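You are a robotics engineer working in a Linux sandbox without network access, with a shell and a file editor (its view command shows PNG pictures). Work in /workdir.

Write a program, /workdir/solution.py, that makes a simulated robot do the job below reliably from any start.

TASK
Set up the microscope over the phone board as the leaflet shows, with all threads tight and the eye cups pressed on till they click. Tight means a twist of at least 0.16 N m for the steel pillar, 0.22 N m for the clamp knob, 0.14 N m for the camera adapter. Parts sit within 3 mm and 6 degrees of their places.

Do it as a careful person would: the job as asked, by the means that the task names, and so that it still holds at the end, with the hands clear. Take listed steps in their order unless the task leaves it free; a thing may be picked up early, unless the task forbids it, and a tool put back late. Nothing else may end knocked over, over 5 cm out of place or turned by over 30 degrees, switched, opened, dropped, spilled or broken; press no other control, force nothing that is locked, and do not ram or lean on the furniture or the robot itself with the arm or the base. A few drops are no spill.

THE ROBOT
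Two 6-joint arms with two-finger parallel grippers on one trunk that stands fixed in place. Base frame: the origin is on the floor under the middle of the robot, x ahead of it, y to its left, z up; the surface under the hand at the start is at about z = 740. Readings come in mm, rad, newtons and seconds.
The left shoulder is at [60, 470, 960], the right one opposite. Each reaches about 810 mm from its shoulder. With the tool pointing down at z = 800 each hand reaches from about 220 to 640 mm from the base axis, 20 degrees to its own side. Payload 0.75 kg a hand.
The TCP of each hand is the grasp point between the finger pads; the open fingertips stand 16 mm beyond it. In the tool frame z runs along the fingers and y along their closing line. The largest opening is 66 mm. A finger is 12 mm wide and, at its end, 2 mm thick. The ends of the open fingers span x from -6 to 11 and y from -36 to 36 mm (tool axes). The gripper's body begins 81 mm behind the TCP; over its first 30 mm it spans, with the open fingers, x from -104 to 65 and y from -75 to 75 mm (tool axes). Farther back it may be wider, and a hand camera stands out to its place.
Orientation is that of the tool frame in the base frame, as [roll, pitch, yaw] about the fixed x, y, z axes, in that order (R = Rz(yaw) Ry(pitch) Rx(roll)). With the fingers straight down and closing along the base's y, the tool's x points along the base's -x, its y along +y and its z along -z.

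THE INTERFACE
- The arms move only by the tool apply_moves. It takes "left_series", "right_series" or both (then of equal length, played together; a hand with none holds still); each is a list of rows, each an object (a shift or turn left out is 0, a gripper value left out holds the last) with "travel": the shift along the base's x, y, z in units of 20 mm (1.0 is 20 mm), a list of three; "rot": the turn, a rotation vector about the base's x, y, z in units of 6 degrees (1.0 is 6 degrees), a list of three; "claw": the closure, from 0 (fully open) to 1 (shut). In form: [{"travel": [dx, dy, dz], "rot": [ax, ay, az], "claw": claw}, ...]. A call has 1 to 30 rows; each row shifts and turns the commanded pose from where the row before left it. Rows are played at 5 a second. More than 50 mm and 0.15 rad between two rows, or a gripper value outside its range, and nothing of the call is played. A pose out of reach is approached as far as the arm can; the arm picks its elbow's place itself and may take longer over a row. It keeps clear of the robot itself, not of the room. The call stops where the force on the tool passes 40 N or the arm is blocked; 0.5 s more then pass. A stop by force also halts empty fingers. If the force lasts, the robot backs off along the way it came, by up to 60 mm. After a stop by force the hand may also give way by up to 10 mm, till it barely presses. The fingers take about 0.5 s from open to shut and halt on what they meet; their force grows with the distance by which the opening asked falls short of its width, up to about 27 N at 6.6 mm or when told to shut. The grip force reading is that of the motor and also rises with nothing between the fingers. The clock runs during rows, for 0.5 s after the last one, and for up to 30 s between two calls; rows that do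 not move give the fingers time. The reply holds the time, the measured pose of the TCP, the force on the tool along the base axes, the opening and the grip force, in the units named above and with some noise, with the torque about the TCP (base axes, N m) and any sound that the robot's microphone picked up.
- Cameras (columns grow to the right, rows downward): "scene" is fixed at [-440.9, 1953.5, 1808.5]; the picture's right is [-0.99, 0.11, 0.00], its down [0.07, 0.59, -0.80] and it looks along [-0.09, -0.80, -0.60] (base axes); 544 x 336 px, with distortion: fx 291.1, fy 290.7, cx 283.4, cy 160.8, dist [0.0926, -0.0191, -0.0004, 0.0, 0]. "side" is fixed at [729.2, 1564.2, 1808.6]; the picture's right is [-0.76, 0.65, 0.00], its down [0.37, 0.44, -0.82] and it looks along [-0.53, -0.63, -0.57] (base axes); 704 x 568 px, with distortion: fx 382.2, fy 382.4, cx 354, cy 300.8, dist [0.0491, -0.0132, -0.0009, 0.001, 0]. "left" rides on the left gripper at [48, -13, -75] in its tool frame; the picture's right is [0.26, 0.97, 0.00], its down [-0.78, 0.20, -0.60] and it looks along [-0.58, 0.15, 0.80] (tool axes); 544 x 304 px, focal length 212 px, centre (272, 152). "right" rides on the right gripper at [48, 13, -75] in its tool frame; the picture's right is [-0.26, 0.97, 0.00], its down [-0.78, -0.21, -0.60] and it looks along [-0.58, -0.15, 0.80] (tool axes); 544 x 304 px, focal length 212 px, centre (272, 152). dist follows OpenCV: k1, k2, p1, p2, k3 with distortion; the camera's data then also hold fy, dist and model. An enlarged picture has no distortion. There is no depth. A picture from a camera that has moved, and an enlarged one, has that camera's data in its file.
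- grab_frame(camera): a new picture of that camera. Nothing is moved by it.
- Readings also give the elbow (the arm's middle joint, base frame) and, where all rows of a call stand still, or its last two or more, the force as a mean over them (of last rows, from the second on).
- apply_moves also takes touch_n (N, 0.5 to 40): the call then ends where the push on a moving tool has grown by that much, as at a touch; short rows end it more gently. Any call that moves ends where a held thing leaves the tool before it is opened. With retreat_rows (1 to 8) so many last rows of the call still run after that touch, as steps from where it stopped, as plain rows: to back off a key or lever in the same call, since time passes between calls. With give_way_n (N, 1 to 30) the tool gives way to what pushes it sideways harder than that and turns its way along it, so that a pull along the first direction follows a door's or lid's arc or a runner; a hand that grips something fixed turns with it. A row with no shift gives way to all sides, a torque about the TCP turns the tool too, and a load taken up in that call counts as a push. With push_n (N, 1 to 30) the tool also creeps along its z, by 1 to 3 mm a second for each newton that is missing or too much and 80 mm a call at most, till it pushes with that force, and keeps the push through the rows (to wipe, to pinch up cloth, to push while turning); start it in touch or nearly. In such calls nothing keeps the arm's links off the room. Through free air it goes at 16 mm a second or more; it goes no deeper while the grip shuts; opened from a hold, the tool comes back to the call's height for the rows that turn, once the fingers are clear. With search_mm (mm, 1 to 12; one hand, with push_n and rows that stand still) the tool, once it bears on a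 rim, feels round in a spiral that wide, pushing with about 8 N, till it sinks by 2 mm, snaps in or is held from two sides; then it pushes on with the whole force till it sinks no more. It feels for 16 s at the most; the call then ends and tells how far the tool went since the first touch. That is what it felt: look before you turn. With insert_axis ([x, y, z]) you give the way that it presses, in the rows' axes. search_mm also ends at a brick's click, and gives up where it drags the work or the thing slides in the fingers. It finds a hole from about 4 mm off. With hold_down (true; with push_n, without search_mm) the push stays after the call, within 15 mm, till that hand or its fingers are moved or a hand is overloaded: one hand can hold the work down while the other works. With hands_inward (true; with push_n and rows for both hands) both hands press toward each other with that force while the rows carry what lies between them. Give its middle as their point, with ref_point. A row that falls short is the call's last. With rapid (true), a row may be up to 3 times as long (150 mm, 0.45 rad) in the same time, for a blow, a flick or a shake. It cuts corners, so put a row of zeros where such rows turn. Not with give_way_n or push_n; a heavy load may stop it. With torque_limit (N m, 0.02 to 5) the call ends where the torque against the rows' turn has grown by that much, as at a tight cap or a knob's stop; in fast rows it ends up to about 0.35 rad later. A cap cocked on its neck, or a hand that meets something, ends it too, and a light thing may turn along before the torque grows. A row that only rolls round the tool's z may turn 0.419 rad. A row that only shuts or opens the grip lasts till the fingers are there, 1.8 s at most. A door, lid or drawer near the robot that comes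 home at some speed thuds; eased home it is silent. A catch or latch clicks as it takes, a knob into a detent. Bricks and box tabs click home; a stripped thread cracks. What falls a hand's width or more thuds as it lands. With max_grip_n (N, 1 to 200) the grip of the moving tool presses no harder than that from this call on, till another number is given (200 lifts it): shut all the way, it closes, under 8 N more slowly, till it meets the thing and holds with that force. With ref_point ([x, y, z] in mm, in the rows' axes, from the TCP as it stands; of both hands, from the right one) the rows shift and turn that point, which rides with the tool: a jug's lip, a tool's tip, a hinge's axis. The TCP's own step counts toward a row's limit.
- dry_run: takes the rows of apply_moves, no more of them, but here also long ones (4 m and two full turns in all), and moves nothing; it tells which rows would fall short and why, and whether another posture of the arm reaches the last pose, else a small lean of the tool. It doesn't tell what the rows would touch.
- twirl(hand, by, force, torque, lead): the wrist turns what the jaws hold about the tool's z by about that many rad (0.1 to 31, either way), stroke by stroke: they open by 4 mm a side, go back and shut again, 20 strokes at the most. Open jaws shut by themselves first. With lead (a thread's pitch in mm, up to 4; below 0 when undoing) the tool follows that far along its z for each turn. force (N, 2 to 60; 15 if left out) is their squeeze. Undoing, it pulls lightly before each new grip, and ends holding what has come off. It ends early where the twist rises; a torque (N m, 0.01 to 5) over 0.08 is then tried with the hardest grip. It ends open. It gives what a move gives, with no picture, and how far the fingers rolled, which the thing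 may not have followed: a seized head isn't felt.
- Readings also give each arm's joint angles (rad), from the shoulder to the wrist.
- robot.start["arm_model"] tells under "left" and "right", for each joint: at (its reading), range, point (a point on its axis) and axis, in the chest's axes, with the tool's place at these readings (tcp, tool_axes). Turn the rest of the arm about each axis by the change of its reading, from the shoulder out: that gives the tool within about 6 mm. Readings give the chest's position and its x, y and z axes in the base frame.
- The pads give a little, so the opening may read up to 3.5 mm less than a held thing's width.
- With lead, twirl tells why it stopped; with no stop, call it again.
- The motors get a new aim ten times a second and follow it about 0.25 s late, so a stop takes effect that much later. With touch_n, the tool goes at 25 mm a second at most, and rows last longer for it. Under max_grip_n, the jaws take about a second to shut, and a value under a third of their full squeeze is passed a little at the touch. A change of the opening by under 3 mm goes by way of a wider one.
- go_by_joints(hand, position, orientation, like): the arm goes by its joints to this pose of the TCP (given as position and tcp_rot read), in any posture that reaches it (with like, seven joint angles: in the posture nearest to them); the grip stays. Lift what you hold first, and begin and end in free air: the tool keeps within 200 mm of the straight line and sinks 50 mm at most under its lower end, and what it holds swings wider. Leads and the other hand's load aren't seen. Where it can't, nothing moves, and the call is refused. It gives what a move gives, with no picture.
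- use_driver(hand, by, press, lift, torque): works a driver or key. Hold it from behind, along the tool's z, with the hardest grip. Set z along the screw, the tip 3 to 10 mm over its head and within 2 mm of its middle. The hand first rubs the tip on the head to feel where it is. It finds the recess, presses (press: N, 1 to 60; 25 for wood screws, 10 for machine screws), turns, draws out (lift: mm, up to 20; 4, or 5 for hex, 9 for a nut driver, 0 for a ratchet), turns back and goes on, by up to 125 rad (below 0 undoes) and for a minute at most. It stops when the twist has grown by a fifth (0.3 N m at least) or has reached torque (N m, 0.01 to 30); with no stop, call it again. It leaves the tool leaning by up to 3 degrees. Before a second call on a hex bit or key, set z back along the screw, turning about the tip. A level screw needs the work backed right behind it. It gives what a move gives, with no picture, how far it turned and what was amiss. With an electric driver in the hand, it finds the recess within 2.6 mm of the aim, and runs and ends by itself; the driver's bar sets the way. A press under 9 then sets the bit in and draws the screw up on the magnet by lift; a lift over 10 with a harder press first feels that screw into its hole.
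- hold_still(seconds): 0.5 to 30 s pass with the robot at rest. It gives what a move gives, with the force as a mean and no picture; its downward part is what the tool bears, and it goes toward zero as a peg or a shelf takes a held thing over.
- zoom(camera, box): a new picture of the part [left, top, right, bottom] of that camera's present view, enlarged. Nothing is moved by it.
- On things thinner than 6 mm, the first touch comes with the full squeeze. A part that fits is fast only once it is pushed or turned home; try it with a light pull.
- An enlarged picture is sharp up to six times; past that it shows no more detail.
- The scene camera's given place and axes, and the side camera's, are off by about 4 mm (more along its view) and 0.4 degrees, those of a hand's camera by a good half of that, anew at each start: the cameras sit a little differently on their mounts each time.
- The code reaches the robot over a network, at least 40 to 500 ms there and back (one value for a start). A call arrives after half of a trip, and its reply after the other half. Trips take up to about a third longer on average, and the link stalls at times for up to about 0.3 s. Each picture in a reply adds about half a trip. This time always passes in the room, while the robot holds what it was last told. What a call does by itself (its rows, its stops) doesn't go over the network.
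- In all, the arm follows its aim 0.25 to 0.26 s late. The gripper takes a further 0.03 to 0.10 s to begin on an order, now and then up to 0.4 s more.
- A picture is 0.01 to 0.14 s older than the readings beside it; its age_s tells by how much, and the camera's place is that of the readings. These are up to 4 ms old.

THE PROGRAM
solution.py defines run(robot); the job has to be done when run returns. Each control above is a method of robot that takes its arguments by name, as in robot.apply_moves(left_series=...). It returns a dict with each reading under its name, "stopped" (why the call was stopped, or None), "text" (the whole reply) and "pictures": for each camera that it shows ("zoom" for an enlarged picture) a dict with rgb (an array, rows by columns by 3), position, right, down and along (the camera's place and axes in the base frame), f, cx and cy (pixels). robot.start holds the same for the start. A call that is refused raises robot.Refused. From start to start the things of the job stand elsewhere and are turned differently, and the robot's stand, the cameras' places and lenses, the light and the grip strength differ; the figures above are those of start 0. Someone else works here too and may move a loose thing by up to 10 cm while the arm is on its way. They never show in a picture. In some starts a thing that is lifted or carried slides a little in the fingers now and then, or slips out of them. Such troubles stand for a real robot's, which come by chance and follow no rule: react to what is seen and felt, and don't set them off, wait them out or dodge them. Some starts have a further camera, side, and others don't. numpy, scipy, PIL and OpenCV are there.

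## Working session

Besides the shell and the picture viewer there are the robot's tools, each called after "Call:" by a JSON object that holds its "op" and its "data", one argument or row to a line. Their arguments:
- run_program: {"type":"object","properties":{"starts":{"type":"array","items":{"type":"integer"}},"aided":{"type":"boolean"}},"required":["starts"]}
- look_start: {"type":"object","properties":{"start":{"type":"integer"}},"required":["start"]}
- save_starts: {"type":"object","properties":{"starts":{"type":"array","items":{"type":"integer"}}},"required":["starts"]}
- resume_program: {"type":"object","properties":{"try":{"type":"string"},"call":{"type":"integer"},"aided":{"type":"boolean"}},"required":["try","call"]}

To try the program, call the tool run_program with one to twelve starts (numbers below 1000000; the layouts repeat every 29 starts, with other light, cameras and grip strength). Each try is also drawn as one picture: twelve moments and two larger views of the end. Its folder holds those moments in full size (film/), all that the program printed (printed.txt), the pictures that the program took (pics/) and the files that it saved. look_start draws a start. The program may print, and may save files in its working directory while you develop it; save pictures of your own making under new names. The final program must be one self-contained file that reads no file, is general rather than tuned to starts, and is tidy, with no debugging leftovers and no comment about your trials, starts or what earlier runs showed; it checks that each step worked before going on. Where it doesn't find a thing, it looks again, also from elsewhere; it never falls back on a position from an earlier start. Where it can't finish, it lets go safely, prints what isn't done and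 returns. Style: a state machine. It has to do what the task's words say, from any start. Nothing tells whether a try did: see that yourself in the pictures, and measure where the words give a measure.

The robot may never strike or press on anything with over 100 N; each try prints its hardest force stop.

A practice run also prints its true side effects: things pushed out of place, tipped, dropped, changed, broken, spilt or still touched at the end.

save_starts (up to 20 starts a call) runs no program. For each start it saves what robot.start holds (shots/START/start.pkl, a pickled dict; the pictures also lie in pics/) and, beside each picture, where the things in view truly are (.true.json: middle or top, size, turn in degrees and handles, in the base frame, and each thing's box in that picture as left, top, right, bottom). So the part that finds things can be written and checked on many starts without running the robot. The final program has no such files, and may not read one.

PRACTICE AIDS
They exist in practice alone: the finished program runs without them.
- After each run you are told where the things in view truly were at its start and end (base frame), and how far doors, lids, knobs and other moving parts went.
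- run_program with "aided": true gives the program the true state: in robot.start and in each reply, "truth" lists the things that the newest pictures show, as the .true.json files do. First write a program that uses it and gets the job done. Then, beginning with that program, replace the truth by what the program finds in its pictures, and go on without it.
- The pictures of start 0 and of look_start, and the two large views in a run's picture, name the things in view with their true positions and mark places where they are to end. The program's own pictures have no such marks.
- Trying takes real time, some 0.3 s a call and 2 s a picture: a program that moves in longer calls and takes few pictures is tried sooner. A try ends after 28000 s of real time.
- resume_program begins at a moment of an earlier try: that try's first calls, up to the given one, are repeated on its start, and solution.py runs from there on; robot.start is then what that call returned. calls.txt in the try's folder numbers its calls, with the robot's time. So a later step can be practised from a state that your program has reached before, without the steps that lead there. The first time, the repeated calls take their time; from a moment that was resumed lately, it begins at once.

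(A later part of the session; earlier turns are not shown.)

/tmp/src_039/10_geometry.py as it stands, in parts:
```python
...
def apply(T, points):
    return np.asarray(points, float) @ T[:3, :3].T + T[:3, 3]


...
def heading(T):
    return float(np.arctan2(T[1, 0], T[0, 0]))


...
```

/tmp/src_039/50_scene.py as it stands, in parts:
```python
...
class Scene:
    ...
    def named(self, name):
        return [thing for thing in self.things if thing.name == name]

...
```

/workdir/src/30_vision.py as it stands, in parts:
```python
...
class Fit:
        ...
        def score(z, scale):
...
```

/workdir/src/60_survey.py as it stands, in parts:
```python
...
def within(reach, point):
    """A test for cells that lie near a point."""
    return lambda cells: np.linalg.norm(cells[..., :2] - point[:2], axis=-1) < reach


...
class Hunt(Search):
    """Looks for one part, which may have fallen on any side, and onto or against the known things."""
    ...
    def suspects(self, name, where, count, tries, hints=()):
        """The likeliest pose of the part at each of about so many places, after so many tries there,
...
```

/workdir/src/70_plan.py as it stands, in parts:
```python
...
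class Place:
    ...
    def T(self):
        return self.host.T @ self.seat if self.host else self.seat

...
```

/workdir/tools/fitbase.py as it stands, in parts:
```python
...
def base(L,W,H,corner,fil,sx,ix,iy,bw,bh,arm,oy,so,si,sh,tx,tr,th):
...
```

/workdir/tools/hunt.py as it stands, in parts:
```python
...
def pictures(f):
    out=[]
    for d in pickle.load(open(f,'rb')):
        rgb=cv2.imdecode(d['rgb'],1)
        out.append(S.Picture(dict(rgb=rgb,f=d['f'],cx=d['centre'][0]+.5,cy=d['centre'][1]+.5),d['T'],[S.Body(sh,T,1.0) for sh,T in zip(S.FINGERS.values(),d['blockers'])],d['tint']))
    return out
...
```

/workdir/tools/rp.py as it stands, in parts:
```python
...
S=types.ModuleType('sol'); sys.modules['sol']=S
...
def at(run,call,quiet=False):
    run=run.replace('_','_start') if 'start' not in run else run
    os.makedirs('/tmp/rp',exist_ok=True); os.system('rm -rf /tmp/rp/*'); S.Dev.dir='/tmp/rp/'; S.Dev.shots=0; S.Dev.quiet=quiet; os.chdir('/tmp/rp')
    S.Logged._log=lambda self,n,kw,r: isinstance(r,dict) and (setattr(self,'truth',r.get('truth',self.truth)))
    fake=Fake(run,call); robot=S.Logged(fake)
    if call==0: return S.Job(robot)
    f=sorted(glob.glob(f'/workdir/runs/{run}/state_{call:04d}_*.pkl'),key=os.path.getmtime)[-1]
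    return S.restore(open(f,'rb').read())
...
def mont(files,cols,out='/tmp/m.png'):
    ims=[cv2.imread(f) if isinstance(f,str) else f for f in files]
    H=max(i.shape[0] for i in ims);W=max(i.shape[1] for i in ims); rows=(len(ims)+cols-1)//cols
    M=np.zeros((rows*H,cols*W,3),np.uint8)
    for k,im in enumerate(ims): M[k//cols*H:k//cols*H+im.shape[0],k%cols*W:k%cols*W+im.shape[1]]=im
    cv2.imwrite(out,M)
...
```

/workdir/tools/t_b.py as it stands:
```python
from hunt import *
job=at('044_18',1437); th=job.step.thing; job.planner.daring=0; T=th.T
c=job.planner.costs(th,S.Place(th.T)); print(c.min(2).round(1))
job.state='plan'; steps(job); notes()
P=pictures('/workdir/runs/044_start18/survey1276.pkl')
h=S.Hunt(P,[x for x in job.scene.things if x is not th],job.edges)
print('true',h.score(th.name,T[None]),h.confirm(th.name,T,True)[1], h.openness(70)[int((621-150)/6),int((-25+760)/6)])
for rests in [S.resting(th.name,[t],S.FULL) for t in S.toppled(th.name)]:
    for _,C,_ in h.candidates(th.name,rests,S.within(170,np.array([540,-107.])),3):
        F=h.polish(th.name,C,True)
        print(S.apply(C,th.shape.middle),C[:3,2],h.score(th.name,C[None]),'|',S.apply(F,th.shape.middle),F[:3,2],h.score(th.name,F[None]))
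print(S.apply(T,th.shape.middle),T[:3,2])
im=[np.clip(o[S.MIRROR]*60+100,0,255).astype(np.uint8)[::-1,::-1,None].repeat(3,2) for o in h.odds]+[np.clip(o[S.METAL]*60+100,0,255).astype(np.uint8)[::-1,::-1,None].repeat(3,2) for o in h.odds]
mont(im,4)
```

```bash
cd /workdir; cat src/80_skills.py
```

```text
# --------------------------------------------------------------------------
# Skills: looking, taking, fitting, screwing
# --------------------------------------------------------------------------

class Lost(Trouble):
    """A thing is not where it was thought to be."""


class Grip:
    """A part between the fingers, at the pose T in the tool frame; `first` is where it was first seen there."""

    def __init__(self, thing, hold, T):
        self.thing, self.hold, self.T, self.first, self.weight = thing, hold, T, None, thing.weight

    def balls(self):
        patches = self.thing.shape.patches[::3]
        return np.c_[apply(self.T, patches[:, :3] - 2 * patches[:, 3:6]), np.full(len(patches), 3.0)]


class Eyes:
    """Measures poses with a hand's camera. They come out in that arm's own reckoning,
    so what is left of its calibration errors cancels."""

    LITTLE, ENOUGH = 10, 30

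    def __init__(self, scene):
        self.scene = scene

    def on_table(self, arm, thing):
        picture = arm.snap(thing.corners(14))
        seen = Thing(thing.name, thing.T)
        fit = Fit([picture], [seen], [looseness(seen, 3.5, 5.0)], [t for t in self.scene.things if t is not thing])
        fit.run()
        note("table", thing.name, fit.share(seen), offset(thing.T, seen.T) * D6, fit=fit)  # DEV
        if fit.share(seen) < 0.5 or self.quarter(picture, thing, seen.T) is not QUARTERS[0]:
            raise Lost(f"the {thing.name} is not where it was")
        ray, sunk = seen.middle - picture.T[:3, 3], TABLE - 0.5 - seen.bottom()
        thing.T = pose(p=ray / ray[2] * sunk) @ seen.T if lying(seen.T) and sunk > 0 else seen.T
        return thing.T

    def quarter(self, picture, thing, T):
        """A lamp's square foot looks alike from four sides; tells by its head how it is turned from T."""
        shares, others = [], [t for t in self.scene.things if t is not thing]
        for turn in QUARTERS if thing.name == "spot lamp" else ():
            seen = Body(thing.shape, T @ turn)
            fit = Fit([picture], [seen], [Unknown(seen.T @ shift(0, 0, 30), spread(1.5, 1.5, 3, 4), [seen])], others)
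            fit.run(2)
            shares.append(fit.share(seen) - 0.02 * (turn is not QUARTERS[0]))
            note("quarter", len(shares), fit.share(seen), fit=fit)  # DEV
        return QUARTERS[np.argmax(shares or 0)]

    def in_hand(self, arm, picture):
        """Measures how the part sits between the fingers, where it may have slid or swung; tells
        whether it was seen."""
        grip, best = arm.held, (0.0, None)
        start = grip.T if grip.first is None else grip.first
        others = [t for t in self.scene.things if t is not grip.thing]
        for slack, swing in ((1, 0), (3, 0), (3, 18), (3, -18), (3, 40), (3, -40), (3, 65), (3, -65)):
            pad = picture.tool @ grip.hold.pad
            seen = Body(grip.thing.shape, pad @ turn_y(swing * DEG) @ inv(grip.hold.pad) @ start)
            cov = np.diag((np.array([1.5 * slack, 0.4, 1.5 * slack, DEG, 3 * DEG * slack, 1.2 * DEG]) ** 2))
            fit = Fit([picture], [seen], [Unknown(pad, cov, [seen])], others)
            fit.run()
            T = unspun(grip.thing, inv(picture.tool) @ seen.T, grip.T)
            note("hand", grip.thing.name, slack, swing, fit.share(seen), offset(grip.T, T) * D6, "open", arm.opening, fit=fit)  # DEV
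            merit = fit.share(seen) - 0.3 * max(norm(offset(grip.T, T)[3:]) - 0.6, 0)
            if merit > best[0] + 0.04:
                best = merit, T
            if best[0] > (0.68 if slack == 1 else 0.56):
                break
        if best[0] < 0.45:
            return False
        change = offset(start, best[1])
        if grip.first is None or norm(change[:3]) > 3 or norm(change[3:]) > 4 * DEG:
            grip.first = best[1]
        grip.T = best[1]
        return True

    def on_stand(self, arm, picture, thing, play, certain=False, swing=0.0):
        """Fits the picture to the stand, with each part within its play and the swivels within `swing`
        degrees more, and lets the stand follow what was seen. Returns one thing's pose for this arm and
        its pose on its host. Too little showing of it or, where it is `certain` to be there, of the
        whole stand, counts as a loss."""
        camera, scene = picture.T, self.scene
        stand = {t: Body(t.shape, t.T) for t in scene.stand()}
        others = [stand.get(t, t) for t in scene.things if not (arm.held and t is arm.held.thing)]
        picture.blockers = self.blockers(arm)
        about, movers = pose(p=picture.tool[:3, 3]), {}
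        for mover in [t for t in stand if t is thing or t.name in PLAY]:
            riders = [stand[t] for t in stand if mover in t.chain()]
            if mover is thing or sum(picture.outline(rider, others)[3].sum() for rider in riders) > 3:
                turns = swing * (1 + SWIVELS.index(mover.name)) if mover.name in SWIVELS else 0
                cov = (play if mover is thing else PLAY[mover.name]) + spread(0, 0, 0, turns)
                movers[mover] = Unknown(mover.T, cov, riders)
                for host in set(mover.chain()[1:]) & set(movers):
                    movers[host].children.append(movers[mover])
        unknowns = [Unknown(about, spread(1.5, 1.2, 0.3, 0.5), [picture])] + list(movers.values())
        if thing is scene.base and play[0, 0] > 4:
            unknowns.append(unknowns.pop(0))
        fit, seen = Fit([picture], list(stand.values()), unknowns, others), stand[thing]
        if play[0, 0] > 50:
            fit.glance(0)
        fit.run()
        T, change = unspun(thing, seen.T, movers[thing].start), camera @ inv(picture.T)
        note("stand", thing.name, fit.share(seen), fit.share(*stand.values()), "of %.0f" % fit.support.get(id(seen), (0, 0))[1], "arm", offset(thing.T, change @ thing.T) * D6, "play", offset(movers[thing].start, T) * D6, "swivel", np.array([offset(u.start, u.T)[5] / DEG for t, u in movers.items() if t.name in SWIVELS]), fit=fit)  # DEV
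        picture.T = camera
        if (fit.share(*stand.values()) if certain else fit.share(seen)) < 0.45:
            raise Lost(f"the {thing.name} is not where it was")
        for mover, unknown in movers.items():
            if mover is scene.base or mover.name in PLAY:
                scene.follow(mover, offset(unknown.start, unknown.T))
        scene.slide(change, about[:3, 3], 0.7)
        return change @ T, thing.host and inv(stand[thing.host].T) @ T

    def seat(self, arm, picture, thing, play):
        """How a part of the stand sits on its host."""
        T, seat = self.on_stand(arm, picture, thing, play)
        return seat @ self.quarter(picture, thing, T)

    def track(self, arm, picture, thing):
        """The pose of a part of the stand for this arm, or None where too little shows to tell."""
        play = PLAY.get(thing.name, spread(0.3, 0.3, 0.15, 0.05))
        sight = self.sight(arm, picture.q, *self.scene.stand())
        for swing in (0.0, 4.0) if sight > self.LITTLE else ():
            with contextlib.suppress(Lost):
                return self.on_stand(arm, picture, thing, play, True, swing)[0]
        if sight > self.ENOUGH:
            raise Lost(f"the {thing.name} is not where it was")

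    @staticmethod
    def blockers(arm):
        """What rides with the hand's camera, in its axes."""
        back = inv(arm.mount())
        load = [Body(arm.held.thing.shape, back @ arm.held.T, 0.8)] if arm.held else []
        return finger_bodies(back, arm.opening) + load

    def sight(self, arm, q, *things):
        """How much of the things' edges the hand's camera would show at this posture."""
        others = [t for t in self.scene.things if not (arm.held and t is arm.held.thing)]
        picture = arm.rig.blank(arm.camera(q), self.blockers(arm))
        return sum(picture.outline(thing, others)[3].sum() for thing in things)

    def view(self, arm, things, near, far, margin, earlier=()):
        """A picture of the things from a nearby spot that shows much of each, and from another side than
        the earlier pictures."""
        def distance(q):
            alike = sum(max(40 - angle_between(arm.camera(q)[:3, 2], p.T[:3, 2]) / DEG, 0) for p in earlier)
            return norm((q - arm.goal) * LEVERS) + 50 * alike
        corners = np.vstack([thing.corners(margin) for thing in things])
        postures = self.scene.viewpoints(arm, corners.mean(0), near, far, arm.opening, 58 * DEG)
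        postures = sorted(postures, key=distance)[:48 // (1 + len(earlier)):4 // (1 + len(earlier))]
        if not postures:
            raise Lost(f"the {arm.name} arm has nowhere to look at the {things[0].name} from")
        self.scene.go(arm, max(postures, key=lambda q: np.prod([1 + self.sight(arm, q, t) for t in things])))
        return arm.snap(corners)

    def identify(self, arm, suspect, low):
        """Takes a close look from three sides at where a part seems to lie; returns it if it is there."""
        known, size, pictures = self.scene.things, suspect.shape.size, []
        self.scene.things = known + [suspect]
        with contextlib.suppress(Trouble):
            arm.fingers(OPEN)
            while len(pictures) < 3:
                pictures.append(self.view(arm, [suspect], 120 + size, 200 + 1.5 * size, 30, pictures))
        self.scene.things = known
        save_survey(pictures)  # DEV
        if len(pictures) > 1:
            near = within(25 + size / 3, suspect.middle)
            found = Hunt(pictures, known, low).suspects(suspect.name, near, 1, 10, [suspect.T])
            note("IDENTIFIED", [(t.middle, t.T[2, :3], round(s, 2)) for t, s in found], truth(suspect.name))  # DEV
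            return next((thing for thing, share in found if share > 0.55), None)

    def find_stand(self, arm):
        """Measures the whole stand anew, since twisting and pressing shift the base and turn the swivels."""
        base = self.scene.base
        chief = [base] + [t for t in self.scene.stand() if t.name in SWIVELS]
        for reach in (4.0, 4.0, 15.0, 30.0):
            with contextlib.suppress(Lost):
                picture = self.view(arm, chief, 220, 320, 2 * reach)
                self.on_stand(arm, picture, base, spread(reach, 0.3, 0.1, reach / 2), swing=4.0)
                return self.on_stand(arm, picture, base, spread(1, 0.3, 0.1, 0.5))
        raise Trouble("the base is not where it was")


def unspun(thing, T, like):
    """A round thing's turn about its axis cannot be seen, so it keeps the one it had."""
    return T @ turn_z(-offset(like, T)[5]) if thing.name in ROUND else T


class Hands:
    def __init__(self, scene):
        self.scene, self.eyes = scene, Eyes(scene)

    @staticmethod
    def holds(arm, width):
        return width - 5 < arm.opening < width + 2.5

    def close(self, arm, width):
        arm.fingers(width + 2, 0)
        note("close", arm.opening, width, arm.grip)  # DEV
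        if not self.holds(arm, width):
            raise Lost("the fingers did not close on the part")

    def locate(self, arm, thing):
        if not thing.host:
            return self.eyes.on_table(arm, thing)
        return self.eyes.on_stand(arm, arm.snap(thing.corners(20)), thing, spread(1, 2, 1.5, 2))[0]

    @staticmethod
    def approach(arm, tool, gap):
        """Brings the open hand to a pose that is `gap` over what the part lies on. The last bit of a low
        way is crept, and taken again a little higher if the fingers bear on that."""
        arm.reach(tool @ shift(0, 0, -BACK / 2), 4.0)
        if gap > 4:
            return arm.reach(tool, 1.1, 40)
        tool = shift(0, 0, np.clip(0.3 - gap, 0, 3)) @ tool
        for limit in (1.6, 2.0, 2.5, 5.0):
            arm.reach(tool @ shift(0, 0, -6), 2.0, 40)
            with contextlib.suppress(Blocked):
                arm.slide(tool, 14)
                note("crept", gap, (arm.tool() - tool)[:3, 3], arm.miss(), arm.force)  # DEV
                if arm.miss() < limit:
                    return
            lag = (arm.tool() - tool)[2, 3]
            if lag > 1.4:
                tool = shift(0, 0, min(lag - 0.7, 1.2)) @ tool
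            else:
                arm.correct(0.25)
        raise Blocked(f"something is in the {arm.name} hand's way")

    def seize(self, leg):
        """Closes the hand on the part where it is, and returns that pose."""
        arm, thing, grasp = leg.arm, leg.thing, leg.pick @ leg.hold.T
        self.scene.go(arm, arm.solve(thing.T @ grasp @ shift(0, 0, -BACK)), leg.hold.opening)
        T = self.locate(arm, thing)
        middles, radii = arm.balls(arm.solve(T @ grasp)[None], leg.hold.opening)
        floor = Thing(thing.name, T).bottom() if leg.source.shallow else TABLE
        gap = self.scene.gaps(middles, radii, [] if thing.host else self.scene.stand()).min()
        self.approach(arm, T @ grasp, min((middles[..., 2] - radii).min() - floor, gap))
        self.close(arm, leg.hold.width)
        held = inv(arm.tool()) @ T @ leg.pick
        held[1, 3] -= (held @ leg.hold.T @ leg.hold.pad)[1, 3]
        arm.held = Grip(thing, leg.hold, held)
        return T

    def take(self, leg):
        arm, thing = leg.arm, leg.thing
        self.seize(leg)
        self.scene.mount(thing, None, None)
        thing.turned, thing.twists = 0.0, []
        if not leg.source.host and strain(arm.goal, arm.load) > HARD:
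            self.haul(arm)
        arm.slide(leg.source.lifted(leg.source.over + 9) @ arm.tool(arm.goal), 45)
        note("lifted lag", (arm.goal - arm.q) * 1000, arm.force)  # DEV
        self.look_at_load(leg)

    def haul(self, arm):
        """Draws a load that is too heavy to be raised so far out over the table, till it no longer is."""
        start = shift(0, 0, 4) @ arm.tool(arm.goal)
        inward, ways = unit((arm.shoulder - start[:3, 3]) * (1, 1, 0)), []
        for angle in range(-60, 61, 15):
            way = arm.solve(np.array([pose(p=d * apply(turn_z(angle * DEG), inward)) @ start for d in range(0, 170, 6)]))
            way = way[:np.argmax(strain(way, arm.load) < EASY) + 1]
            if len(way) > 1 and leeway(way).min() > 0:
                gaps = self.scene.gaps(*arm.balls(way, arm.opening, arm.held.balls()), self.scene.obstacles(arm.held.thing))
                ways.append((min(gaps[1:].min(initial=15), 15) - len(way) / 4, gaps.min(), way))
        merit, gap, way = max(ways, key=lambda each: each[0], default=(0, 0, None))
        note("haul", merit, gap, 0 if way is None else len(way), strain(arm.goal, arm.load))  # DEV
        if gap > 0:
            arm.follow(arm.timed(np.vstack([arm.goal, way]), 25))

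    def look_at_load(self, leg, picture=None):
        arm, grip = leg.arm, leg.arm.held
        picture = picture or arm.snap(Body(grip.thing.shape, arm.tool() @ grip.T).corners(6))
        if not self.holds(arm, grip.hold.width):
            raise Lost(f"the {grip.thing.name} slipped out")
        if not self.eyes.in_hand(arm, picture) and leg.target.host:
            raise Trouble(f"the {grip.thing.name} is not seen in the hand")

    def look(self, leg):
        """Measures the held part and its place in one picture."""
        arm, place = leg.arm, leg.target
        mouth = apply(place.T, list(itertools.product((-32, 32), (-32, 32), (place.rise - 22, place.rise))))
        picture = arm.snap(np.vstack([mouth, Body(leg.thing.shape, arm.tool() @ arm.held.T).corners(5)]))
        self.look_at_load(leg, picture)
        host = self.eyes.track(arm, picture, place.host) if place.host else None
        leg.goal = leg.sighted = leg.sighted if host is None else host @ place.seat @ leg.put

    def hover(self, leg):
        """Brings the part over its place, by way of a spot from which the camera sees that place."""
        arm, place = leg.arm, leg.target
        above = place.lifted(place.over) @ place.T @ leg.put @ inv(arm.held.T)
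        back = unit((arm.mount()[:3, 2] @ above[:3, :3].T) * (-1, -1, 0))
        spots = arm.solve(np.array([pose(p=d * (apply(turn_z(a * DEG), back) + 0.2 * UP)) @ above for d, a in (
            (0, 0), (30, 0), (45, 70), (45, -70), (60, 0), (80, 70), (80, -70), (125, 80), (125, -80))]))
        usable = (leeway(spots) > 0.1) & (self.scene.room(arm, spots, arm.opening) > 6)
        sights = np.array([self.eyes.sight(arm, q, place.host) if place.host else 0 for q in spots]) * usable
        spot = np.argmax(sights >= min(0.6 * sights.max(), 40))
        note("sights", sights)  # DEV
        if place.host and self.eyes.sight(arm, spots[spot], *self.scene.stand()) < self.eyes.ENOUGH:
            self.eyes.find_stand(arm)
        leg.sighted = place.T @ leg.put
        self.scene.go(arm, spots[spot])
        self.look(leg)
        if spot:
            self.scene.go(arm, self.way_in(leg)[0])
            self.look_at_load(leg)
        self.way_in(leg)

    def way_in(self, leg):
        """The postures over, at and in the part's place, as the part now sits in the hand."""
        arm, place = leg.arm, leg.target
        lifts = np.array([place.lifted(height) for height in (place.over, place.rise, 0)])
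        way, known = (arm.solve(lifts @ goal @ inv(arm.held.T)) for goal in (leg.goal, place.T @ leg.put))
        leg.gap = self.scene.gaps(*arm.balls(known, leg.hold.width + 2), self.scene.obstacles(leg.thing)).min()
        if leeway(way).min() < -0.03 or leg.gap < (-3.5 if place.host else -10):
            leg.tries += 2
            raise Trouble(f"the {leg.thing.name} sits badly in the hand")
        return way

    @staticmethod
    def lower(leg):
        """Sets the part down on the table, or as low as the fingers let it."""
        bottom = shift(0, 0, max(-leg.gap, 0)) @ leg.tool(0)
        leg.arm.reach(shift(0, 0, 4) @ bottom, 2.5)
        with contextlib.suppress(Blocked):
            leg.arm.slide(shift(0, 0, -1.5) @ bottom, 12)
        if (leg.arm.tool() - bottom)[2, 3] > 8:
            raise Blocked(f"something lies under the {leg.thing.name}")

    def insert(self, leg):
        """Feels the part into its place. Where it bears on the rim, it is lifted and tried a little aside."""
        arm, place = leg.arm, leg.target
        for k in range(6 if place.shallow else 12):
            side = 0.65 * np.sqrt(max(k - 1, 0)) * np.array([np.cos(2.4 * k), np.sin(2.4 * k)]) * (not place.shallow)
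            leg.goal = leg.goal @ shift(*side, 0)
            self.descend(leg)
            note("try", k, side, leg.foot())  # DEV
            if self.lay(leg) if place.shallow else self.feed(leg, 6 + 4 * (k > 5)):
                return
            arm.slide(leg.tool(place.rise + 13), 35)
            arm.sync()
            self.look(leg)
        raise Trouble(f"the {leg.thing.name} does not go in")

    @staticmethod
    def descend(leg):
        """Comes down to just over the rim in steps, each of which takes out some of the last one's miss."""
        for height in (8, 4.5, 2, 5, 2, 5, 2):
            leg.arm.slide(leg.tool(leg.target.rise + height), 30)
            if norm(leg.foot()[:2]) > 7:
                raise Blocked(f"something holds the {leg.thing.name} back")
            leg.arm.correct(0.4)
            if height < 3 and norm(leg.foot()[:2]) < 1.2:
                break

    def lay(self, leg):
        """Lowers a flat part between its rims, as far as the fingers let it, and sees whether it got there."""
        with contextlib.suppress(Blocked):
            leg.arm.slide(leg.tool(max(-leg.gap - 0.8, -2)), 10)
        self.look(leg)
        foot, rise = leg.foot(), leg.target.rise
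        note("  lay", foot, leg.gap, leg.arm.force)  # DEV
        return abs(foot[:2]).max() < 0.55 + 0.2 * rise and foot[2] < max(0.4 + rise / 2, 1.8 - leg.gap)

    def feed(self, leg, most):
        """Moves the part down its axis, giving way to the sides. Where it is held up, the hand pushes
        harder, on the rim with a little over `most` newtons; tells whether the part got home."""
        arm, place, force = leg.arm, leg.target, 0.0
        height, bottom, deep = place.rise, place.catch, place.rise - 5
        for _ in range(16):
            step = 16 if height < deep else 2
            try:
                arm.slide(leg.tool(max(height - step, bottom - 1)), 8 + step,
                          push=-force * leg.goal[:3, 2] if force else None)
            except Blocked:
                force += 3.5
            before, height = height, leg.foot()[2]
            note("  feed", force, leg.foot(), offset(leg.goal, arm.tool() @ arm.held.T)[3:] / DEG, arm.force, arm.opening)  # DEV
            if not self.holds(arm, leg.hold.width):
                raise Lost(f"the {leg.thing.name} slipped out")
            if height < bottom - 5 or norm(offset(leg.sighted, leg.goal)[:2]) > 10:
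                raise Blocked(f"the {leg.thing.name} has missed its place")
            sinks = height < before - 0.4 * min(step, 3)
            if (force and sinks) or height < deep:
                leg.comply()
            if sinks:
                force = min(force, 3.5)
            elif force > 3 and height < bottom + min(2.5, 0.5 + (place.rise - bottom) / 3):
                return True
            elif force > (10 if height < deep else most):
                return False
            else:
                force += 3.5
        return False

    def press(self, leg, heard):
        """Presses the part on, harder each time, till the robot has heard more clicks than before."""
        for force in (5, 9, 13):
            if leg.arm.rig.clicks > heard:
                break
            leg.arm.slide(leg.tool(0), 12, push=-force * leg.goal[:3, 2])
            note("press", force, leg.foot(), leg.arm.force, leg.arm.rig.clicks)  # DEV
        return leg.arm.rig.clicks > heard

    def align(self, leg):
        """Grips the head and moves it, with the focus arm, to where it belongs over the base."""
        arm, head, force = leg.arm, leg.thing, 0.0
        correction = inv(head.T) @ leg.target.T
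        leg.goal = self.seize(leg) @ correction
        arm.held.weight = 0.0
        for _ in range(14):
            arm.slide(leg.tool(0), 20, push=force * leg.goal[:3, 1])
            miss = leg.foot()[1]
            note("  align", force, leg.foot(), offset(leg.goal, arm.tool() @ arm.held.T)[3:] / DEG, arm.force)  # DEV
            if abs(miss) < 0.4:
                break
            force = np.clip(force * (force * miss < 0) - np.clip(0.7 * miss, -1.5, 1.5), -8, 8)
        self.let_go(leg)

    def let_go(self, leg):
        """Eases off, opens and draws back."""
        arm, grip = leg.arm, leg.arm.held
        here = arm.tool()
        grip.thing.T, arm.held = here @ grip.T, None
        arm.fingers(grip.hold.opening)
        arm.slide(here @ shift(0, 0, -BACK), 50)

    def withdraw(self, leg):
        """Draws a carried part out of its place, or the open hand off the part."""
        arm = leg.arm
        if self.carries(leg):
            depth = leg.target.over - leg.foot()[2] if leg.target.host else 16.0
            if norm(leg.foot()[:2]) < 35 and depth > 2:
                tops = [leg.target.lifted(depth - less) @ arm.tool() for less in (0, 6, 12)]
                arm.slide(next((top for top in tops if leeway(arm.solve(top)) > -0.05), tops[-1]), 35)
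            return
        if arm.held and not leg.thing.host:
            leg.thing.T = arm.tool() @ arm.held.T
        arm.held = None
        arm.fingers(leg.hold.opening)
        if leg.thing.shape.distance(apply(inv(leg.thing.T) @ arm.tool(), [TIP * UP]))[0] < 12:
            with contextlib.suppress(Trouble):
                arm.slide(arm.tool() @ shift(0, 0, -BACK), 50)

    def carries(self, leg):
        return bool(leg.arm.held) and not leg.thing.host and self.holds(leg.arm, leg.hold.width)


class Screwing:
    """Turns a part in by swinging the whole hand round its axis, stroke by stroke. The joints'
    friction shows in the twist that is read, so the twist counts from what the free turns gave."""

    PIECE, PROBE = 33 * DEG, 11 * DEG

    def __init__(self, hands, leg):
        self.hands, self.leg, self.arm, self.scene = hands, leg, leg.arm, hands.scene
        self.thing, self.lead = leg.thing, leg.target.pitch / (2 * np.pi)
        self.mount()
        on, back = swings(self.scene, self.arm, leg.thing, leg.hold, leg.goal, leg.target.catch)
        self.low, self.high = -min(on[0], 170 * DEG), min(back[0], 170 * DEG)
        note("sweep", self.low / DEG, self.high / DEG)  # DEV
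        if self.high - self.low < 30 * DEG:
            raise Trouble(f"there is no room to turn the {leg.thing.name}")

    def mount(self):
        self.scene.mount(self.thing, self.leg.target.host, self.leg.target.seat @ shift(0, 0, self.height))

    def grasp(self, angle, height):
        return self.leg.goal @ shift(0, 0, height) @ turn_z(angle) @ self.leg.hold.T

    @property
    def angle(self):
        return heading(inv(self.leg.goal) @ self.arm.tool() @ inv(self.leg.hold.T))

    @property
    def height(self):
        return max(self.leg.target.catch - self.lead * self.thing.turned, 0)

    def rise(self, k):
        """By how much the k-th twist from the end exceeds that of the free turns near its angle."""
        if len(self.thing.twists) < 10:
            return 0.0
        angles, twists, heights = np.array(self.thing.twists).T
        free = np.flatnonzero(heights[:-3] > 0.2)
        near = free[np.argsort(abs(angles[free] - angles[-k]))[:max(6, len(free) // 3)]]
        return twists[-k] - np.median(twists[near])

    def homeward(self):
        """A small shift against the swing of the focus arm, if the thread rides on that."""
        for host in self.leg.target.host.chain():
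            if host.name == "focus arm":
                return host.T[:3, 1] * np.clip(45 * heading(host.seat), -2, 2)
        return np.zeros(3)

    def tight(self):
        """Whether the twist is well over the one asked for, or has been over it time and again."""
        rises = np.array([self.rise(k) for k in range(1, 11)]) / self.leg.target.twist
        return (rises[:3].min() > 0.6 and rises[:3].mean() > 1.35) or (rises > 1.15).sum() > 3

    def stroke(self):
        """One swing in pieces, short ones where the twist rises; tells whether the part is tight."""
        arm, leg = self.arm, self.leg
        start, first, done = inv(leg.goal) @ arm.tool(), self.angle, 0.0
        way = inv(leg.goal)[:3, :3] @ self.homeward()
        while first - done > self.low + 3 * DEG:
            left = first - done - self.low
            piece = left / np.ceil(left / (self.PROBE if self.rise(1) > 0.55 * leg.target.twist else self.PIECE))
            path = arm.solve(np.array([leg.goal @ pose(p=way * min(a, 1) - self.lead * a * UP) @ turn_z(-a) @ start
                                       for a in done + np.linspace(0, piece, 10)]))
            arm.follow(arm.timed(path, 150), push=-2.5 * UP)
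            done, self.thing.turned = done + piece, self.thing.turned + piece
            lever = (arm.tool() - leg.goal)[:3, 3] / 1000
            self.thing.twists.append((first - done, arm.moment[2] + np.cross(lever, arm.force)[2], self.height))
            note("  piece %.0f at %.0f twist %.2f rise %.2f" % (self.thing.turned / DEG, (first - done) / DEG, self.thing.twists[-1][1], self.rise(1)), (arm.tool() - arm.tool(arm.goal))[:3, 3], arm.opening)  # DEV
            if self.tight():
                return True
            if not self.hands.holds(arm, leg.hold.width):
                break
        return False

    def regrip(self):
        """Lets go, swings back, finds the axis again and closes on it."""
        arm, leg, thing = self.arm, self.leg, self.leg.thing
        arm.held = None
        self.mount()
        arm.fingers(leg.hold.width + 14)
        path = arm.solve(np.array([self.grasp(a, self.height) for a in np.linspace(self.angle, self.high, 30)]))
        arm.follow(arm.timed(path, 230))
        with contextlib.suppress(Lost):
            own, seat = self.hands.eyes.on_stand(arm, arm.snap(thing.corners(25)), thing, spread(0.3, 1.2, 0.1, 0.01),
                                                 swing=1.5)
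            note("height", self.height, (inv(leg.target.seat) @ seat)[2, 3], truth(thing.name))  # DEV
            leg.goal = leg.goal @ shift(*apply(inv(leg.goal) @ own, leg.hold.point)[:2], 0)
        arm.reach(self.grasp(self.high, self.height), 2.0)
        self.hands.close(arm, leg.hold.width)
        point = apply(leg.goal, leg.hold.point + self.height * UP)
        leg.goal = pose(p=-apply(inv(arm.tool()), point)[1] * arm.tool()[:3, 1] * (1, 1, 0)) @ leg.goal
        arm.held = Grip(thing, leg.hold, inv(arm.tool()) @ leg.goal @ shift(0, 0, self.height))
        arm.held.weight = 0.0

    def run(self):
        most = max(self.leg.target.catch / self.lead, self.thing.turned - 2 * np.pi) + 4 * np.pi
        self.arm.held.weight *= 0.5
        while not self.stroke():
            if self.thing.turned > most:
                raise Trouble(f"the {self.leg.thing.name} does not get tight")
            self.regrip()
```

```bash
cd /workdir; grep -n "near = \[cv2.dilate" src/30*; cd tools; rm -f _e.py; time ./py t_b.py 2>&1 | tail -40
```

```text
97:            near = [cv2.dilate(np.uint8(self.expected == k), np.ones((5, 5))) for k in range(len(LOOKS))]
[[inf inf inf inf inf inf inf inf inf inf inf 8.5 inf inf inf inf inf inf inf 7.8]
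 [inf inf inf inf inf inf inf inf inf inf inf inf inf inf inf inf inf inf inf inf]]
[1437 0s cpu4] plan steel pillar right tilt 135 hold 19 total 29.52 pick 7.80 put 1.47 stop 47 [ 288. -216.3 760.49]
true [1338.75] 0.7410485197102699 0.9784173
[630.17   7.09 754.57] [ 0.6   0.8  -0.07] [1944.] | [630.41   3.02 753.27] [ 0.58  0.78 -0.25] [2352.87]
[618.   -16.   754.57] [-0.59 -0.81 -0.07] [957.37] | [614.79 -21.31 744.95] [-0.56 -0.69  0.45] [1789.3]
[ 489.77 -268.06  754.57] [-0.53  0.84 -0.07] [1524.41] | [ 491.68 -267.64  757.57] [-0.45  0.81 -0.36] [1842.39]
[ 498.04 -273.61  754.57] [ 0.57 -0.82 -0.07] [496.28] | [ 497.04 -274.57  749.49] [ 0.56 -0.8   0.22] [1042.91]
[575.32  33.62 754.57] [-0.16  0.98 -0.07] [1329.71] | [580.32  25.2  758.81] [-0.05  0.98 -0.17] [1974.56]
[ 367.55 -105.04  772.57] [ 0.07 -1.   -0.07] [-1961.14] | [ 364.18 -102.76  770.66] [ 0.04 -0.56  0.83] [-343.29]
[621.02 -25.13 764.19] [ 0.74  0.64 -0.18]
real	0m5.813s
user	0m7.464s
sys	0m0.232s
```

```bash
cd /workdir; cat src/70_plan.py
```

```text
# --------------------------------------------------------------------------
# Planning: how to hold each part, and by which stops it gets to its place
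# --------------------------------------------------------------------------

class Hold:
    """A way to hold a part: the tool's pose in the part's frame, and the width between the pads."""

    def __init__(self, point, bite, width, azimuth, tilt, dislike=0.0):
        slant = (tilt + 90) % 180 - 90
        pad = (3.6 + 3 * np.sign(slant) * (bite < 3), 0, TIP - bite)
        self.T = shift(*point) @ turn_z(azimuth * DEG) @ turn_y((180 - tilt) * DEG) @ shift(*-np.array(pad))
        self.point, self.pad, self.width, self.tilt = np.array(point, float), shift(*pad), width, tilt
        self.opening = min(OPEN, width + 18, 1.6 * width)
        self.cost, self.firm = (slant / 25 if bite < 3 else tilt / 70) ** 2 + 0.6 * (tilt < 0) + dislike, dislike < 2


def holds(name, *ways):
    """Those of the given ways at which the hand fits round the part."""
    every = [Hold(point, bite, width, azimuth, tilt, *more) for point, bite, width, azimuths, tilts, *more in ways
             for azimuth in azimuths for tilt in tilts]

    def fits(hold):
        finger = np.vstack([FINGER_BALLS + (0, width / 2 + 0.6, 0, 0) for width in (hold.width, hold.opening)])
        balls = np.vstack([finger, finger * (1, -1, 1, 1), PALM_BALLS, (48, 0, -80, 28)])
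        return (SHAPES[name].distance(apply(hold.T, balls[:, :3])) > balls[:, 3]).all()
    return [hold for hold in every if fits(hold)]


TILTS, STEEP = (-40, -25, -12, 0, 12, 22, 32, 42), (-35, -20, 0, 15, 25, 35, 45, 55)
FALLEN, INVERTED, TURNING = (-135, -90, -60, -45, 48, 65, 90, 135, 180), (-158, 158, 180), (-138, -132, 132, 138)
EITHER_SIDE = (-25, 0, 25, 155, 180, -155)
HOLDS = {name: holds(name, *ways) for name, ways in {
    "stage mat": [((0, 0, 3), 1.5, 56, [90], TILTS), ((0, 0, 5), 1.5, 56, [90], INVERTED, 2.0)]
    + [((0, y, 5), 1.5, 56, [90], TURNING, 2.0) for y in (30, -30)]
    + [((0, y, 4), 1.5, 56, [90], EITHER_SIDE, 4.0) for y in (28, -28)],
    "phone board": [((0, 0, 1.4), 1.2, 26, [90, 270], TILTS), ((0, 0, 2.2), 1.2, 26, [90, 270], INVERTED, 2.0)]
    + [((0, y, 2.2), 1.2, 26, [90, 270], TURNING, 2.0) for y in (19, -19)]
    + [((0, y, 1.6), 1.2, 26, [90, 270], EITHER_SIDE, 4.0) for y in (21, -21)]
    + [((0, 0, 1.6), 1.2, 58, [0, 180], EITHER_SIDE, 4.0)],
    "spot lamp": [((0, 0, 38), 4, 13.8, (68, 78, 90, 102, 112, 248, 258, 270, 282, 292),
                   (-90, -70, -42, 35, 50, 70, 90)),
                  ((0, 0, 28), 3.2, 13.8, (68, 80, 90, 100, 112, 248, 260, 270, 280, 292), (-58, -50, 50, 60)),
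                  ((0, 0, 38), 4, 13.8, [*range(-50, 51, 10), *range(130, 231, 10)], (-55, -42, 50, 70)),
                  ((0, 0, 38), 4, 13.8, (75, 90, 105, 255, 270, 285), (-130, -110, 110, 130), 2.0),
                  ((0, 0, 23), 3.5, 13.8, (75, 90, 105, 255, 270, 285), (-130, -110, -90, 90, 110, 130), 2.0),
                  ((0, 0, 38), 4, 13.8, range(-160, 181, 20), (-110, -90, 90, 110), 4.0),
                  ((0, 0, 53), 4, 13.8, range(-150, 181, 30), (-110, -90, 90, 110), 4.0)],
    "steel pillar": [((0, 0, 85), 10, 28, [0], (33, 39, 45, 52)), ((0, 0, 140), 6, 19.9, [0], (0, 30, 55, 63, 70), 2.0),
                     ((0, 0, 146), 6, 19.9, [0], (77, 85), 2.0),
                     ((0, 0, 68), 6, 28, [0], (-135, -120, -90, -60, -45, 60, 75, 90, 120, 135), 2.0)],
    "red collar": [((0, 0, 12), 7, 36, [0], STEEP), ((0, 0, 12), 5, 36, [0], FALLEN, 2.0)],
    "focus arm": [((-14, 0, 30), 5, 32, [0, 180], TILTS + (50, 56)),
                  ((0, 0, 24), 9, 36, [-30, -15, 15, 30, 150, 165, 195, 210], TILTS, 1.9),
                  ((-14, 0, 19), 4, 32, [0, 180], FALLEN, 2.0), ((0, 0, 16), 5, 36, [0, 180], (-135, -125, 125, 135), 2.0)]
    + [((-37, y, 22), 7, 30, [90, 270], (-25, 22, 42, 90), 6.0) for y in (27.5, -27.5)],
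    "brass washer": [((0, 0, 2.2), 1.3, 32, [0], TILTS)],
    "clamp knob": [((0, 0, 15.5), 5, 39.6, [0], STEEP), ((0, 0, 16), 4, 39.6, [0], FALLEN, 2.0)],
    "microscope head": [((14, 0, 80), 10, 55.2, [0, 180], TILTS), ((PORT_X, 0, 103.5), 4, 25.8, range(0, 360, 30), TILTS),
                        ((0, 0, 34), 6, 49.6, range(0, 360, 45), (-90, 65, 90, 130), 2.0),
                        ((14, 0, 74), 8, 55.2, [0, 180], FALLEN, 2.0)],
    "camera adapter": [((0, 0, 19), 8, 30, [0], STEEP), ((0, 0, 19), 5, 30, [0], FALLEN, 2.0)],
    "blue camera": [((0, 0, 34), 8, 38, [0], STEEP), ((0, 0, 34), 5, 38, [0], FALLEN, 2.0)],
    "eyepiece": [((0, 0, 33), 7, 30, [0], STEEP), ((0, 0, 33), 5, 30, [0], FALLEN, 2.0)],
    "eye cup": [((0, 0, 12), 3.5, 36, [0], TILTS), ((0, 0, 11), 3.5, 36, [0], FALLEN, 2.0)],
}.items()}
GUIDES = holds("microscope head", ((14, 0, 80), 10, 55.2, [0, 180], TILTS),
               ((PORT_X, 0, 125), 8, 30, range(0, 360, 15), (60, 68, 76, 84), 2.0))
SPIN = 15 * DEG
BACK = 45.0


def tipped(name):
    """Poses on one edge from which an overturned part, once let go, sinks onto its foot; each with its cost."""
    low, high = SHAPES[name].low, SHAPES[name].high
    if name == "focus arm":
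        ways = [(turn_y(a * DEG), shift(high[0] if a > 0 else low[0], 0, 0), a) for a in (-58, -40, 25, 45)]
    else:
        ways = [(turn_x(a * DEG), shift(0, low[1] if a > 0 else high[1], 0), a) for a in (-72, -62, 62, 72)]
    return [(edge @ turn @ inv(edge), abs(a) / 20) for turn, edge, a in ways]


def symmetries(name):
    turns = np.arange(24) * SPIN if name in ROUND else [0, np.pi] if name == "stage mat" else [0]
    return np.array([turn_z(a) for a in turns])


class Place:
    """Where a part may rest: on the table, or on a host from which it comes free `rise` mm higher,
    but for a thin `tip`. A thread takes it at the height `catch`. From a place where it cannot
    stand, the part sinks to the place `then`."""

    def __init__(self, seat, host=None, rise=0.0, tip=0.0, catch=0.0, pitch=0.0, twist=0.0, click=False):
        self.seat, self.host, self.rise, self.over = seat, host, rise, rise + tip + 16
        self.catch, self.pitch, self.twist, self.click = catch, pitch, twist, click
        self.then, self.cost = self, 2.0 * bool(host)

    @property
    def T(self):
        return self.host.T @ self.seat if self.host else self.seat

    @property
    def shallow(self):
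        return self.rise < 4

    def lifted(self, height):
        """The change of pose that draws a part off this place."""
        return pose(p=height * (self.T[:3, 2] if self.host else UP))


class Leg:
    """One carry. `pick` and `put` are the turns about its own axis at which the part is met. Its `goal`
    starts where the place was `sighted`; `gap` is the room that the hand has there."""

    def __init__(self, thing, arm, hold, source, pick, target, put):
        self.thing, self.arm, self.hold = thing, arm, hold
        self.source, self.pick, self.target, self.put = source, pick, target, put
        self.goal = self.sighted = target.T @ put
        self.gap, self.tries, self.fast = 0.0, 0, not (target.twist or target.click)

    def tool(self, height):
        """The tool's pose that has the held part so far over its goal."""
        return self.goal @ shift(0, 0, height) @ inv(self.arm.held.T)

    def foot(self):
        """Where the held part is, seen from its goal."""
        return (inv(self.goal) @ self.arm.tool() @ self.arm.held.T)[:3, 3]

    def comply(self):
        """Moves the goal most of the way to where the place has pushed and tilted the part."""
        level = shift(0, 0, self.foot()[2])
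        miss = offset(self.goal @ level, self.arm.tool() @ self.arm.held.T)
        self.goal = self.goal @ level @ nudge(miss * (0.6, 0.6, 0, 0.3, 0.3, 0)) @ inv(level)


def swings(scene, arm, thing, hold, seat, catch):
    """From each of 72 turns round a thread's axis: how far the hand can swing clockwise, and how far back."""
    turns, free = np.array([turn_z(k * SPIN / 3) for k in range(72)]), np.ones(72, bool)
    for height in (0, catch):
        q = arm.solve(seat @ shift(0, 0, height) @ turns @ hold.T)
        free &= (leeway(q) > 0.12) & (abs(q - np.roll(q, 1, 0)).max(1) < 0.45)
        free &= scene.gaps(*arm.balls(q, hold.opening), scene.obstacles(thing)).min(0) > 2
    return [np.cumprod([np.roll(free, way * k) for k in range(1, 37)], axis=0).sum(0) * SPIN / 3 for way in (1, -1)]


class Planner:
    STOP = 5.0

    def __init__(self, rig, scene):
        self.arms, self.scene, self.failures, self.daring = rig.arms, scene, [], 0

    def awkwardness(self, arm, tools, opening, obstacles, weight=0.0):
        """A cost for each row of tool poses; infinite where one is out of reach or in the way of something.
        The more `daring`, the narrower are the margins."""
        q = arm.solve(tools)
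        free = leeway(q).min(1)
        good = (free > 0.06 - 0.015 * self.daring) & (abs(np.diff(q, axis=1)).max((1, 2)) < 1.3)
        cost = np.where(good, 4 * np.exp(-np.maximum(free, -0.1) / 0.13), np.inf)
        cost += 170 * np.maximum(strain(q[:, 1], weight) - HARD, 0)
        if good.any():
            gaps = self.scene.gaps(*arm.balls(q[good].reshape(-1, 6), opening), obstacles)
            gaps = gaps.reshape(len(gaps), good.sum(), -1).min(2)
            tightness = 3 * np.exp(-np.maximum(gaps, 0) / 6) - 4 * np.minimum(gaps, 0)
            cost[good] += np.where(gaps > -2 - 0.6 * self.daring, tightness, np.inf).sum(0)
        for failed, T in self.failures:
            cost += 6 * (failed is arm) * (abs(tools[:, 0] - T) * (1, 1, 1, 0.015) < 0.3).all((1, 2))
        return cost

    def costs(self, thing, place, obstacles=None, options=None):
        """The cost of meeting the part at a place, for each arm, hold and symmetry."""
        obstacles = obstacles or self.scene.obstacles(thing)
        options, turns = options or HOLDS[thing.name], symmetries(thing.name)
        tools = place.T @ turns @ np.array([hold.T for hold in options])[:, None]
        tools = np.stack([tools @ shift(0, 0, -BACK), tools, place.lifted(place.over + 9) @ tools], 2)
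        costs = np.zeros((len(self.arms),) + tools.shape[:2])
        for opening in {hold.opening for hold in options}:
            same = np.array([hold.opening == opening for hold in options])
            for k, arm in enumerate(self.arms):
                cost = self.awkwardness(arm, tools[same].reshape(-1, 3, 4, 4), opening, obstacles, thing.weight)
                costs[k, same] = cost.reshape(-1, len(turns))
        return costs

    def ends(self, thing, target):
        """Like costs, but for building the part in: that takes a firm hold, and room to swing for a thread."""
        costs = self.costs(thing, target) + np.array([0, 2.0])[:, None, None]
        costs[:, [not hold.firm for hold in HOLDS[thing.name]]] = np.inf
        for k, h in zip(*np.nonzero(np.isfinite(costs.min(2)) & bool(target.twist))):
            swing = swings(self.scene, self.arms[k], thing, HOLDS[thing.name][h], target.T, target.catch)[0][::3]
            costs[k, h] += np.where(swing < 40 * DEG, np.inf, 12 / np.clip(swing, 0.1, 3) - 4)
        return costs

    def aside(self, leg, bare):
        """A leg that takes the held part to the handiest free spot on the table, or else back."""
        actual, k = copy.copy(leg.hold), self.arms.index(leg.arm)
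        actual.T = inv(leg.arm.held.T)
        places = [place for place in self.stops(leg.thing, bare, [leg.arm], leg.thing.name in ROUND) if not place.host]
        for hold in (actual, leg.hold):
            costs = np.array([self.costs(leg.thing, place, options=[hold])[k, 0] + place.cost for place in places])
            if np.isfinite(costs).any():
                stop, turn = np.unravel_index(costs.argmin(), costs.shape)
                return Leg(leg.thing, leg.arm, leg.hold, leg.source, leg.pick, places[stop],
                           symmetries(leg.thing.name)[turn])
        if leg.source.host:
            raise Trouble(f"there is nowhere to put the {leg.thing.name} down")
        return Leg(leg.thing, leg.arm, leg.hold, leg.source, leg.pick, leg.source, leg.pick)

    def guide(self, head, target):
        """The handiest way to grip the mounted head and move it to its place."""
        def cost(way):
            arm, hold = way
            tools = np.array([[head.T @ hold.T @ shift(0, 0, -back) for back in (BACK, BACK / 2, 0)]])
            return self.awkwardness(arm, tools, hold.opening, self.scene.obstacles(head))[0] + hold.cost
        arm, hold = min(itertools.product(self.arms, GUIDES), key=cost)
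        if not np.isfinite(cost((arm, hold))):
            raise Trouble("the head cannot be gripped")
        note("guide", arm.name, hold.width, hold.tilt, GUIDES.index(hold), cost((arm, hold)))  # DEV
        return Leg(head, arm, hold, Place(head.seat, head.host, 44), EYE, target, EYE)

    def stops(self, thing, bare, arms, wide=False):
        """Places where the part may be put down on its way, in reach of the given arms; a `wide` choice
        has more of them, and tighter ones."""
        count, least = (24, 10) if wide else (12 if thing.name in ROUND else 7, 16)
        rest = LYING[int(thing.T[2, 1] < 0)] if thing.name == "spot lamp" else EYE
        turns = [0] if thing.name in ROUND else range(0, 180 if thing.name == "stage mat" else 360, 30)
        rests = resting(thing.name, [rest], turns)
        if thing.name in ROUND and thing.T[2, 2] < 0.5:
            rests = np.vstack([rests, resting(thing.name, filter(lying, toppled(thing.name)), range(0, 360, 45))])
        elif thing.T[2, :3] @ rest[2, :3] < 0.8:
            lies = [max(toppled(thing.name), key=lambda T: T[2, :3] @ thing.T[2, :3])]
            lies += toppled(thing.name)[:1] * bool(thing.name == "microscope head" and thing.T[2, 2] < -0.5)
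            rests = np.vstack([rests, resting(thing.name, lies, range(0, 360, 45))])
        reach = np.max([np.linalg.norm(bare - arm.shoulder, axis=1) for arm in arms], axis=0)
        bare, reach = bare[reach < 730], reach[reach < 730]
        patches, others = thing.shape.patches[::5, :3], self.scene.obstacles(thing)
        room = np.array([self.scene.gaps(bare[:, None] + apply(T, patches), 0.0, others)[1:].min(0, initial=Scene.FAR)
                         for T in rests])
        merit = np.minimum(room.max(0), 40) - 0.15 * abs(reach - 520) - 0.5 * np.maximum(280 - bare[:, 0], 0)
        merit[room.max(0) < least] = -np.inf
        places = []
        for _ in range(count):
            if merit.max(initial=-np.inf) > -np.inf:
                k = merit.argmax()
                merit[np.linalg.norm(bare - bare[k], axis=1) < 45] = -np.inf
                places += [Place(pose(p=bare[k]) @ T) for T in rests[room[:, k] >= least]]
        if thing.name in ("stage mat", "phone board", "focus arm") and thing.T[2, 2] < 0.5:
            upright = [place for place in places if place.T[2, 2] > 0.99][:72]
            for flat, (change, cost) in itertools.product(upright, tipped(thing.name)):
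                places.append(Place(flat.T @ change))
                places[-1].then, places[-1].cost = flat, cost
        if thing.name == "spot lamp":
            base = self.scene.base
            for y in (SOCKET_Y, -SOCKET_Y):
                seat = shift(STAGE_X, y, SOCKET_FLOOR)
                if not any(t.host is base and t is not thing and norm(t.seat[:3, 3] - seat[:3, 3]) < 5
                           for t in self.scene.things):
                    places += [Place(seat @ turn_z(a * np.pi / 2), base, 15.3) for a in range(4)]
        return places

    def plan(self, thing, source, target, bare, direct=None, wide=False):
        """The cost and the first leg of the cheapest way from the source to the target.
        `direct` says whether the part must, or must not, get there in one carry."""
        own = np.array([hold.cost for hold in HOLDS[thing.name]]) + np.array([[0.0], [0.3]])
        at_source, at_target = self.costs(thing, source), self.ends(thing, target)
        picks, puts = at_source.min(2) + own, at_target.min(2) + own
        places, costs = [target], [at_target]
        roundabout = (picks + puts - own).min() > puts.min() + self.STOP + 2
        if np.isfinite(picks.min()) and not direct and (roundabout or direct is False):
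            arms = [self.arms[ends.min(1).argmin()] for ends in (picks, puts)]
            places += self.stops(thing, bare, arms, wide) + (self.stops(thing, bare, arms[1:]) if wide else [])
            costs += [self.costs(thing, place) + place.cost for place in places[1:]]
        least = np.array([cost.min(2) for cost in costs]).reshape(len(places), -1)
        hops = np.array([(least[places.index(place.then)] + least + own.ravel()).min(1) for place in places]) + self.STOP
        onward = np.r_[0, np.full(len(places) - 1, np.inf)]
        for _ in range(3):
            onward = np.minimum(onward, (hops + onward).min(1))
        totals = picks.ravel() + least + onward[:, None]
        if direct is False:
            totals[0] = np.inf
        if totals.min() > 30 and not (direct or wide):
            return self.plan(thing, source, target, bare, direct, True)
        stop, way = np.unravel_index(totals.argmin(), totals.shape)
        k, h = np.unravel_index(way, own.shape)
        turns = symmetries(thing.name)
        leg = Leg(thing, self.arms[k], HOLDS[thing.name][h], source, turns[at_source[k, h].argmin()],
                  places[stop], turns[costs[stop][k, h].argmin()])
        leg.info = ("plan", thing.name, self.arms[k].name, "tilt", HOLDS[thing.name][h].tilt, "hold", h, "total", totals.min(), "pick", at_source[k, h].min(), "put", costs[stop][k, h].min(), "stop", stop, places[stop].T[:3, 3])  # DEV
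        return totals.min(), leg
```

```bash
cd /workdir/tools; cat > t_b.py <<'E'
from hunt import *
job=at('044_18',1437); th=job.step.thing; T=th.T
P=pictures('/workdir/runs/044_start18/survey1276.pkl')
h=S.Hunt(P,[x for x in job.scene.things if x is not th],job.edges)
lf=job.scene.named('leaflet')[0]; print(lf.T[:3,3], S.heading(lf.T)/S.DEG, job.scene.base.T[:3,3])
R=h.suspects(th.name,S.within(170,np.array([540,-107.])),3,4)
for x,s in R: print(x.middle,x.T[2,:3],s,h.score(th.name,x.T[None]))
print(S.apply(T,th.shape.middle),T[:3,2],len(P))
im=[cv2.resize(np.clip(o[S.MIRROR]*60+100,0,255).astype(np.uint8)[::-1,::-1,None].repeat(3,2),(408,228)) for o in h.odds]+[cv2.resize(p.rgb[::-1,::-1,::-1],(408,228)) for p in P]
mont(im,len(P))
E
./py t_b.py 2>&1 | tail -12
```

```text
[ 643.59 -137.64  739.99] 4.673989200110992 [ 459.14 -117.53  740.  ]
[631.2    1.88 752.82] [-0.01  1.   -0.01] 0.15323255741702607 [1276.79]
[ 490.6  -266.79  754.49] [ 0.    1.   -0.06] 0.01978530860017271 [1222.67]
[621.02 -25.13 764.19] [ 0.74  0.64 -0.18] 8
```

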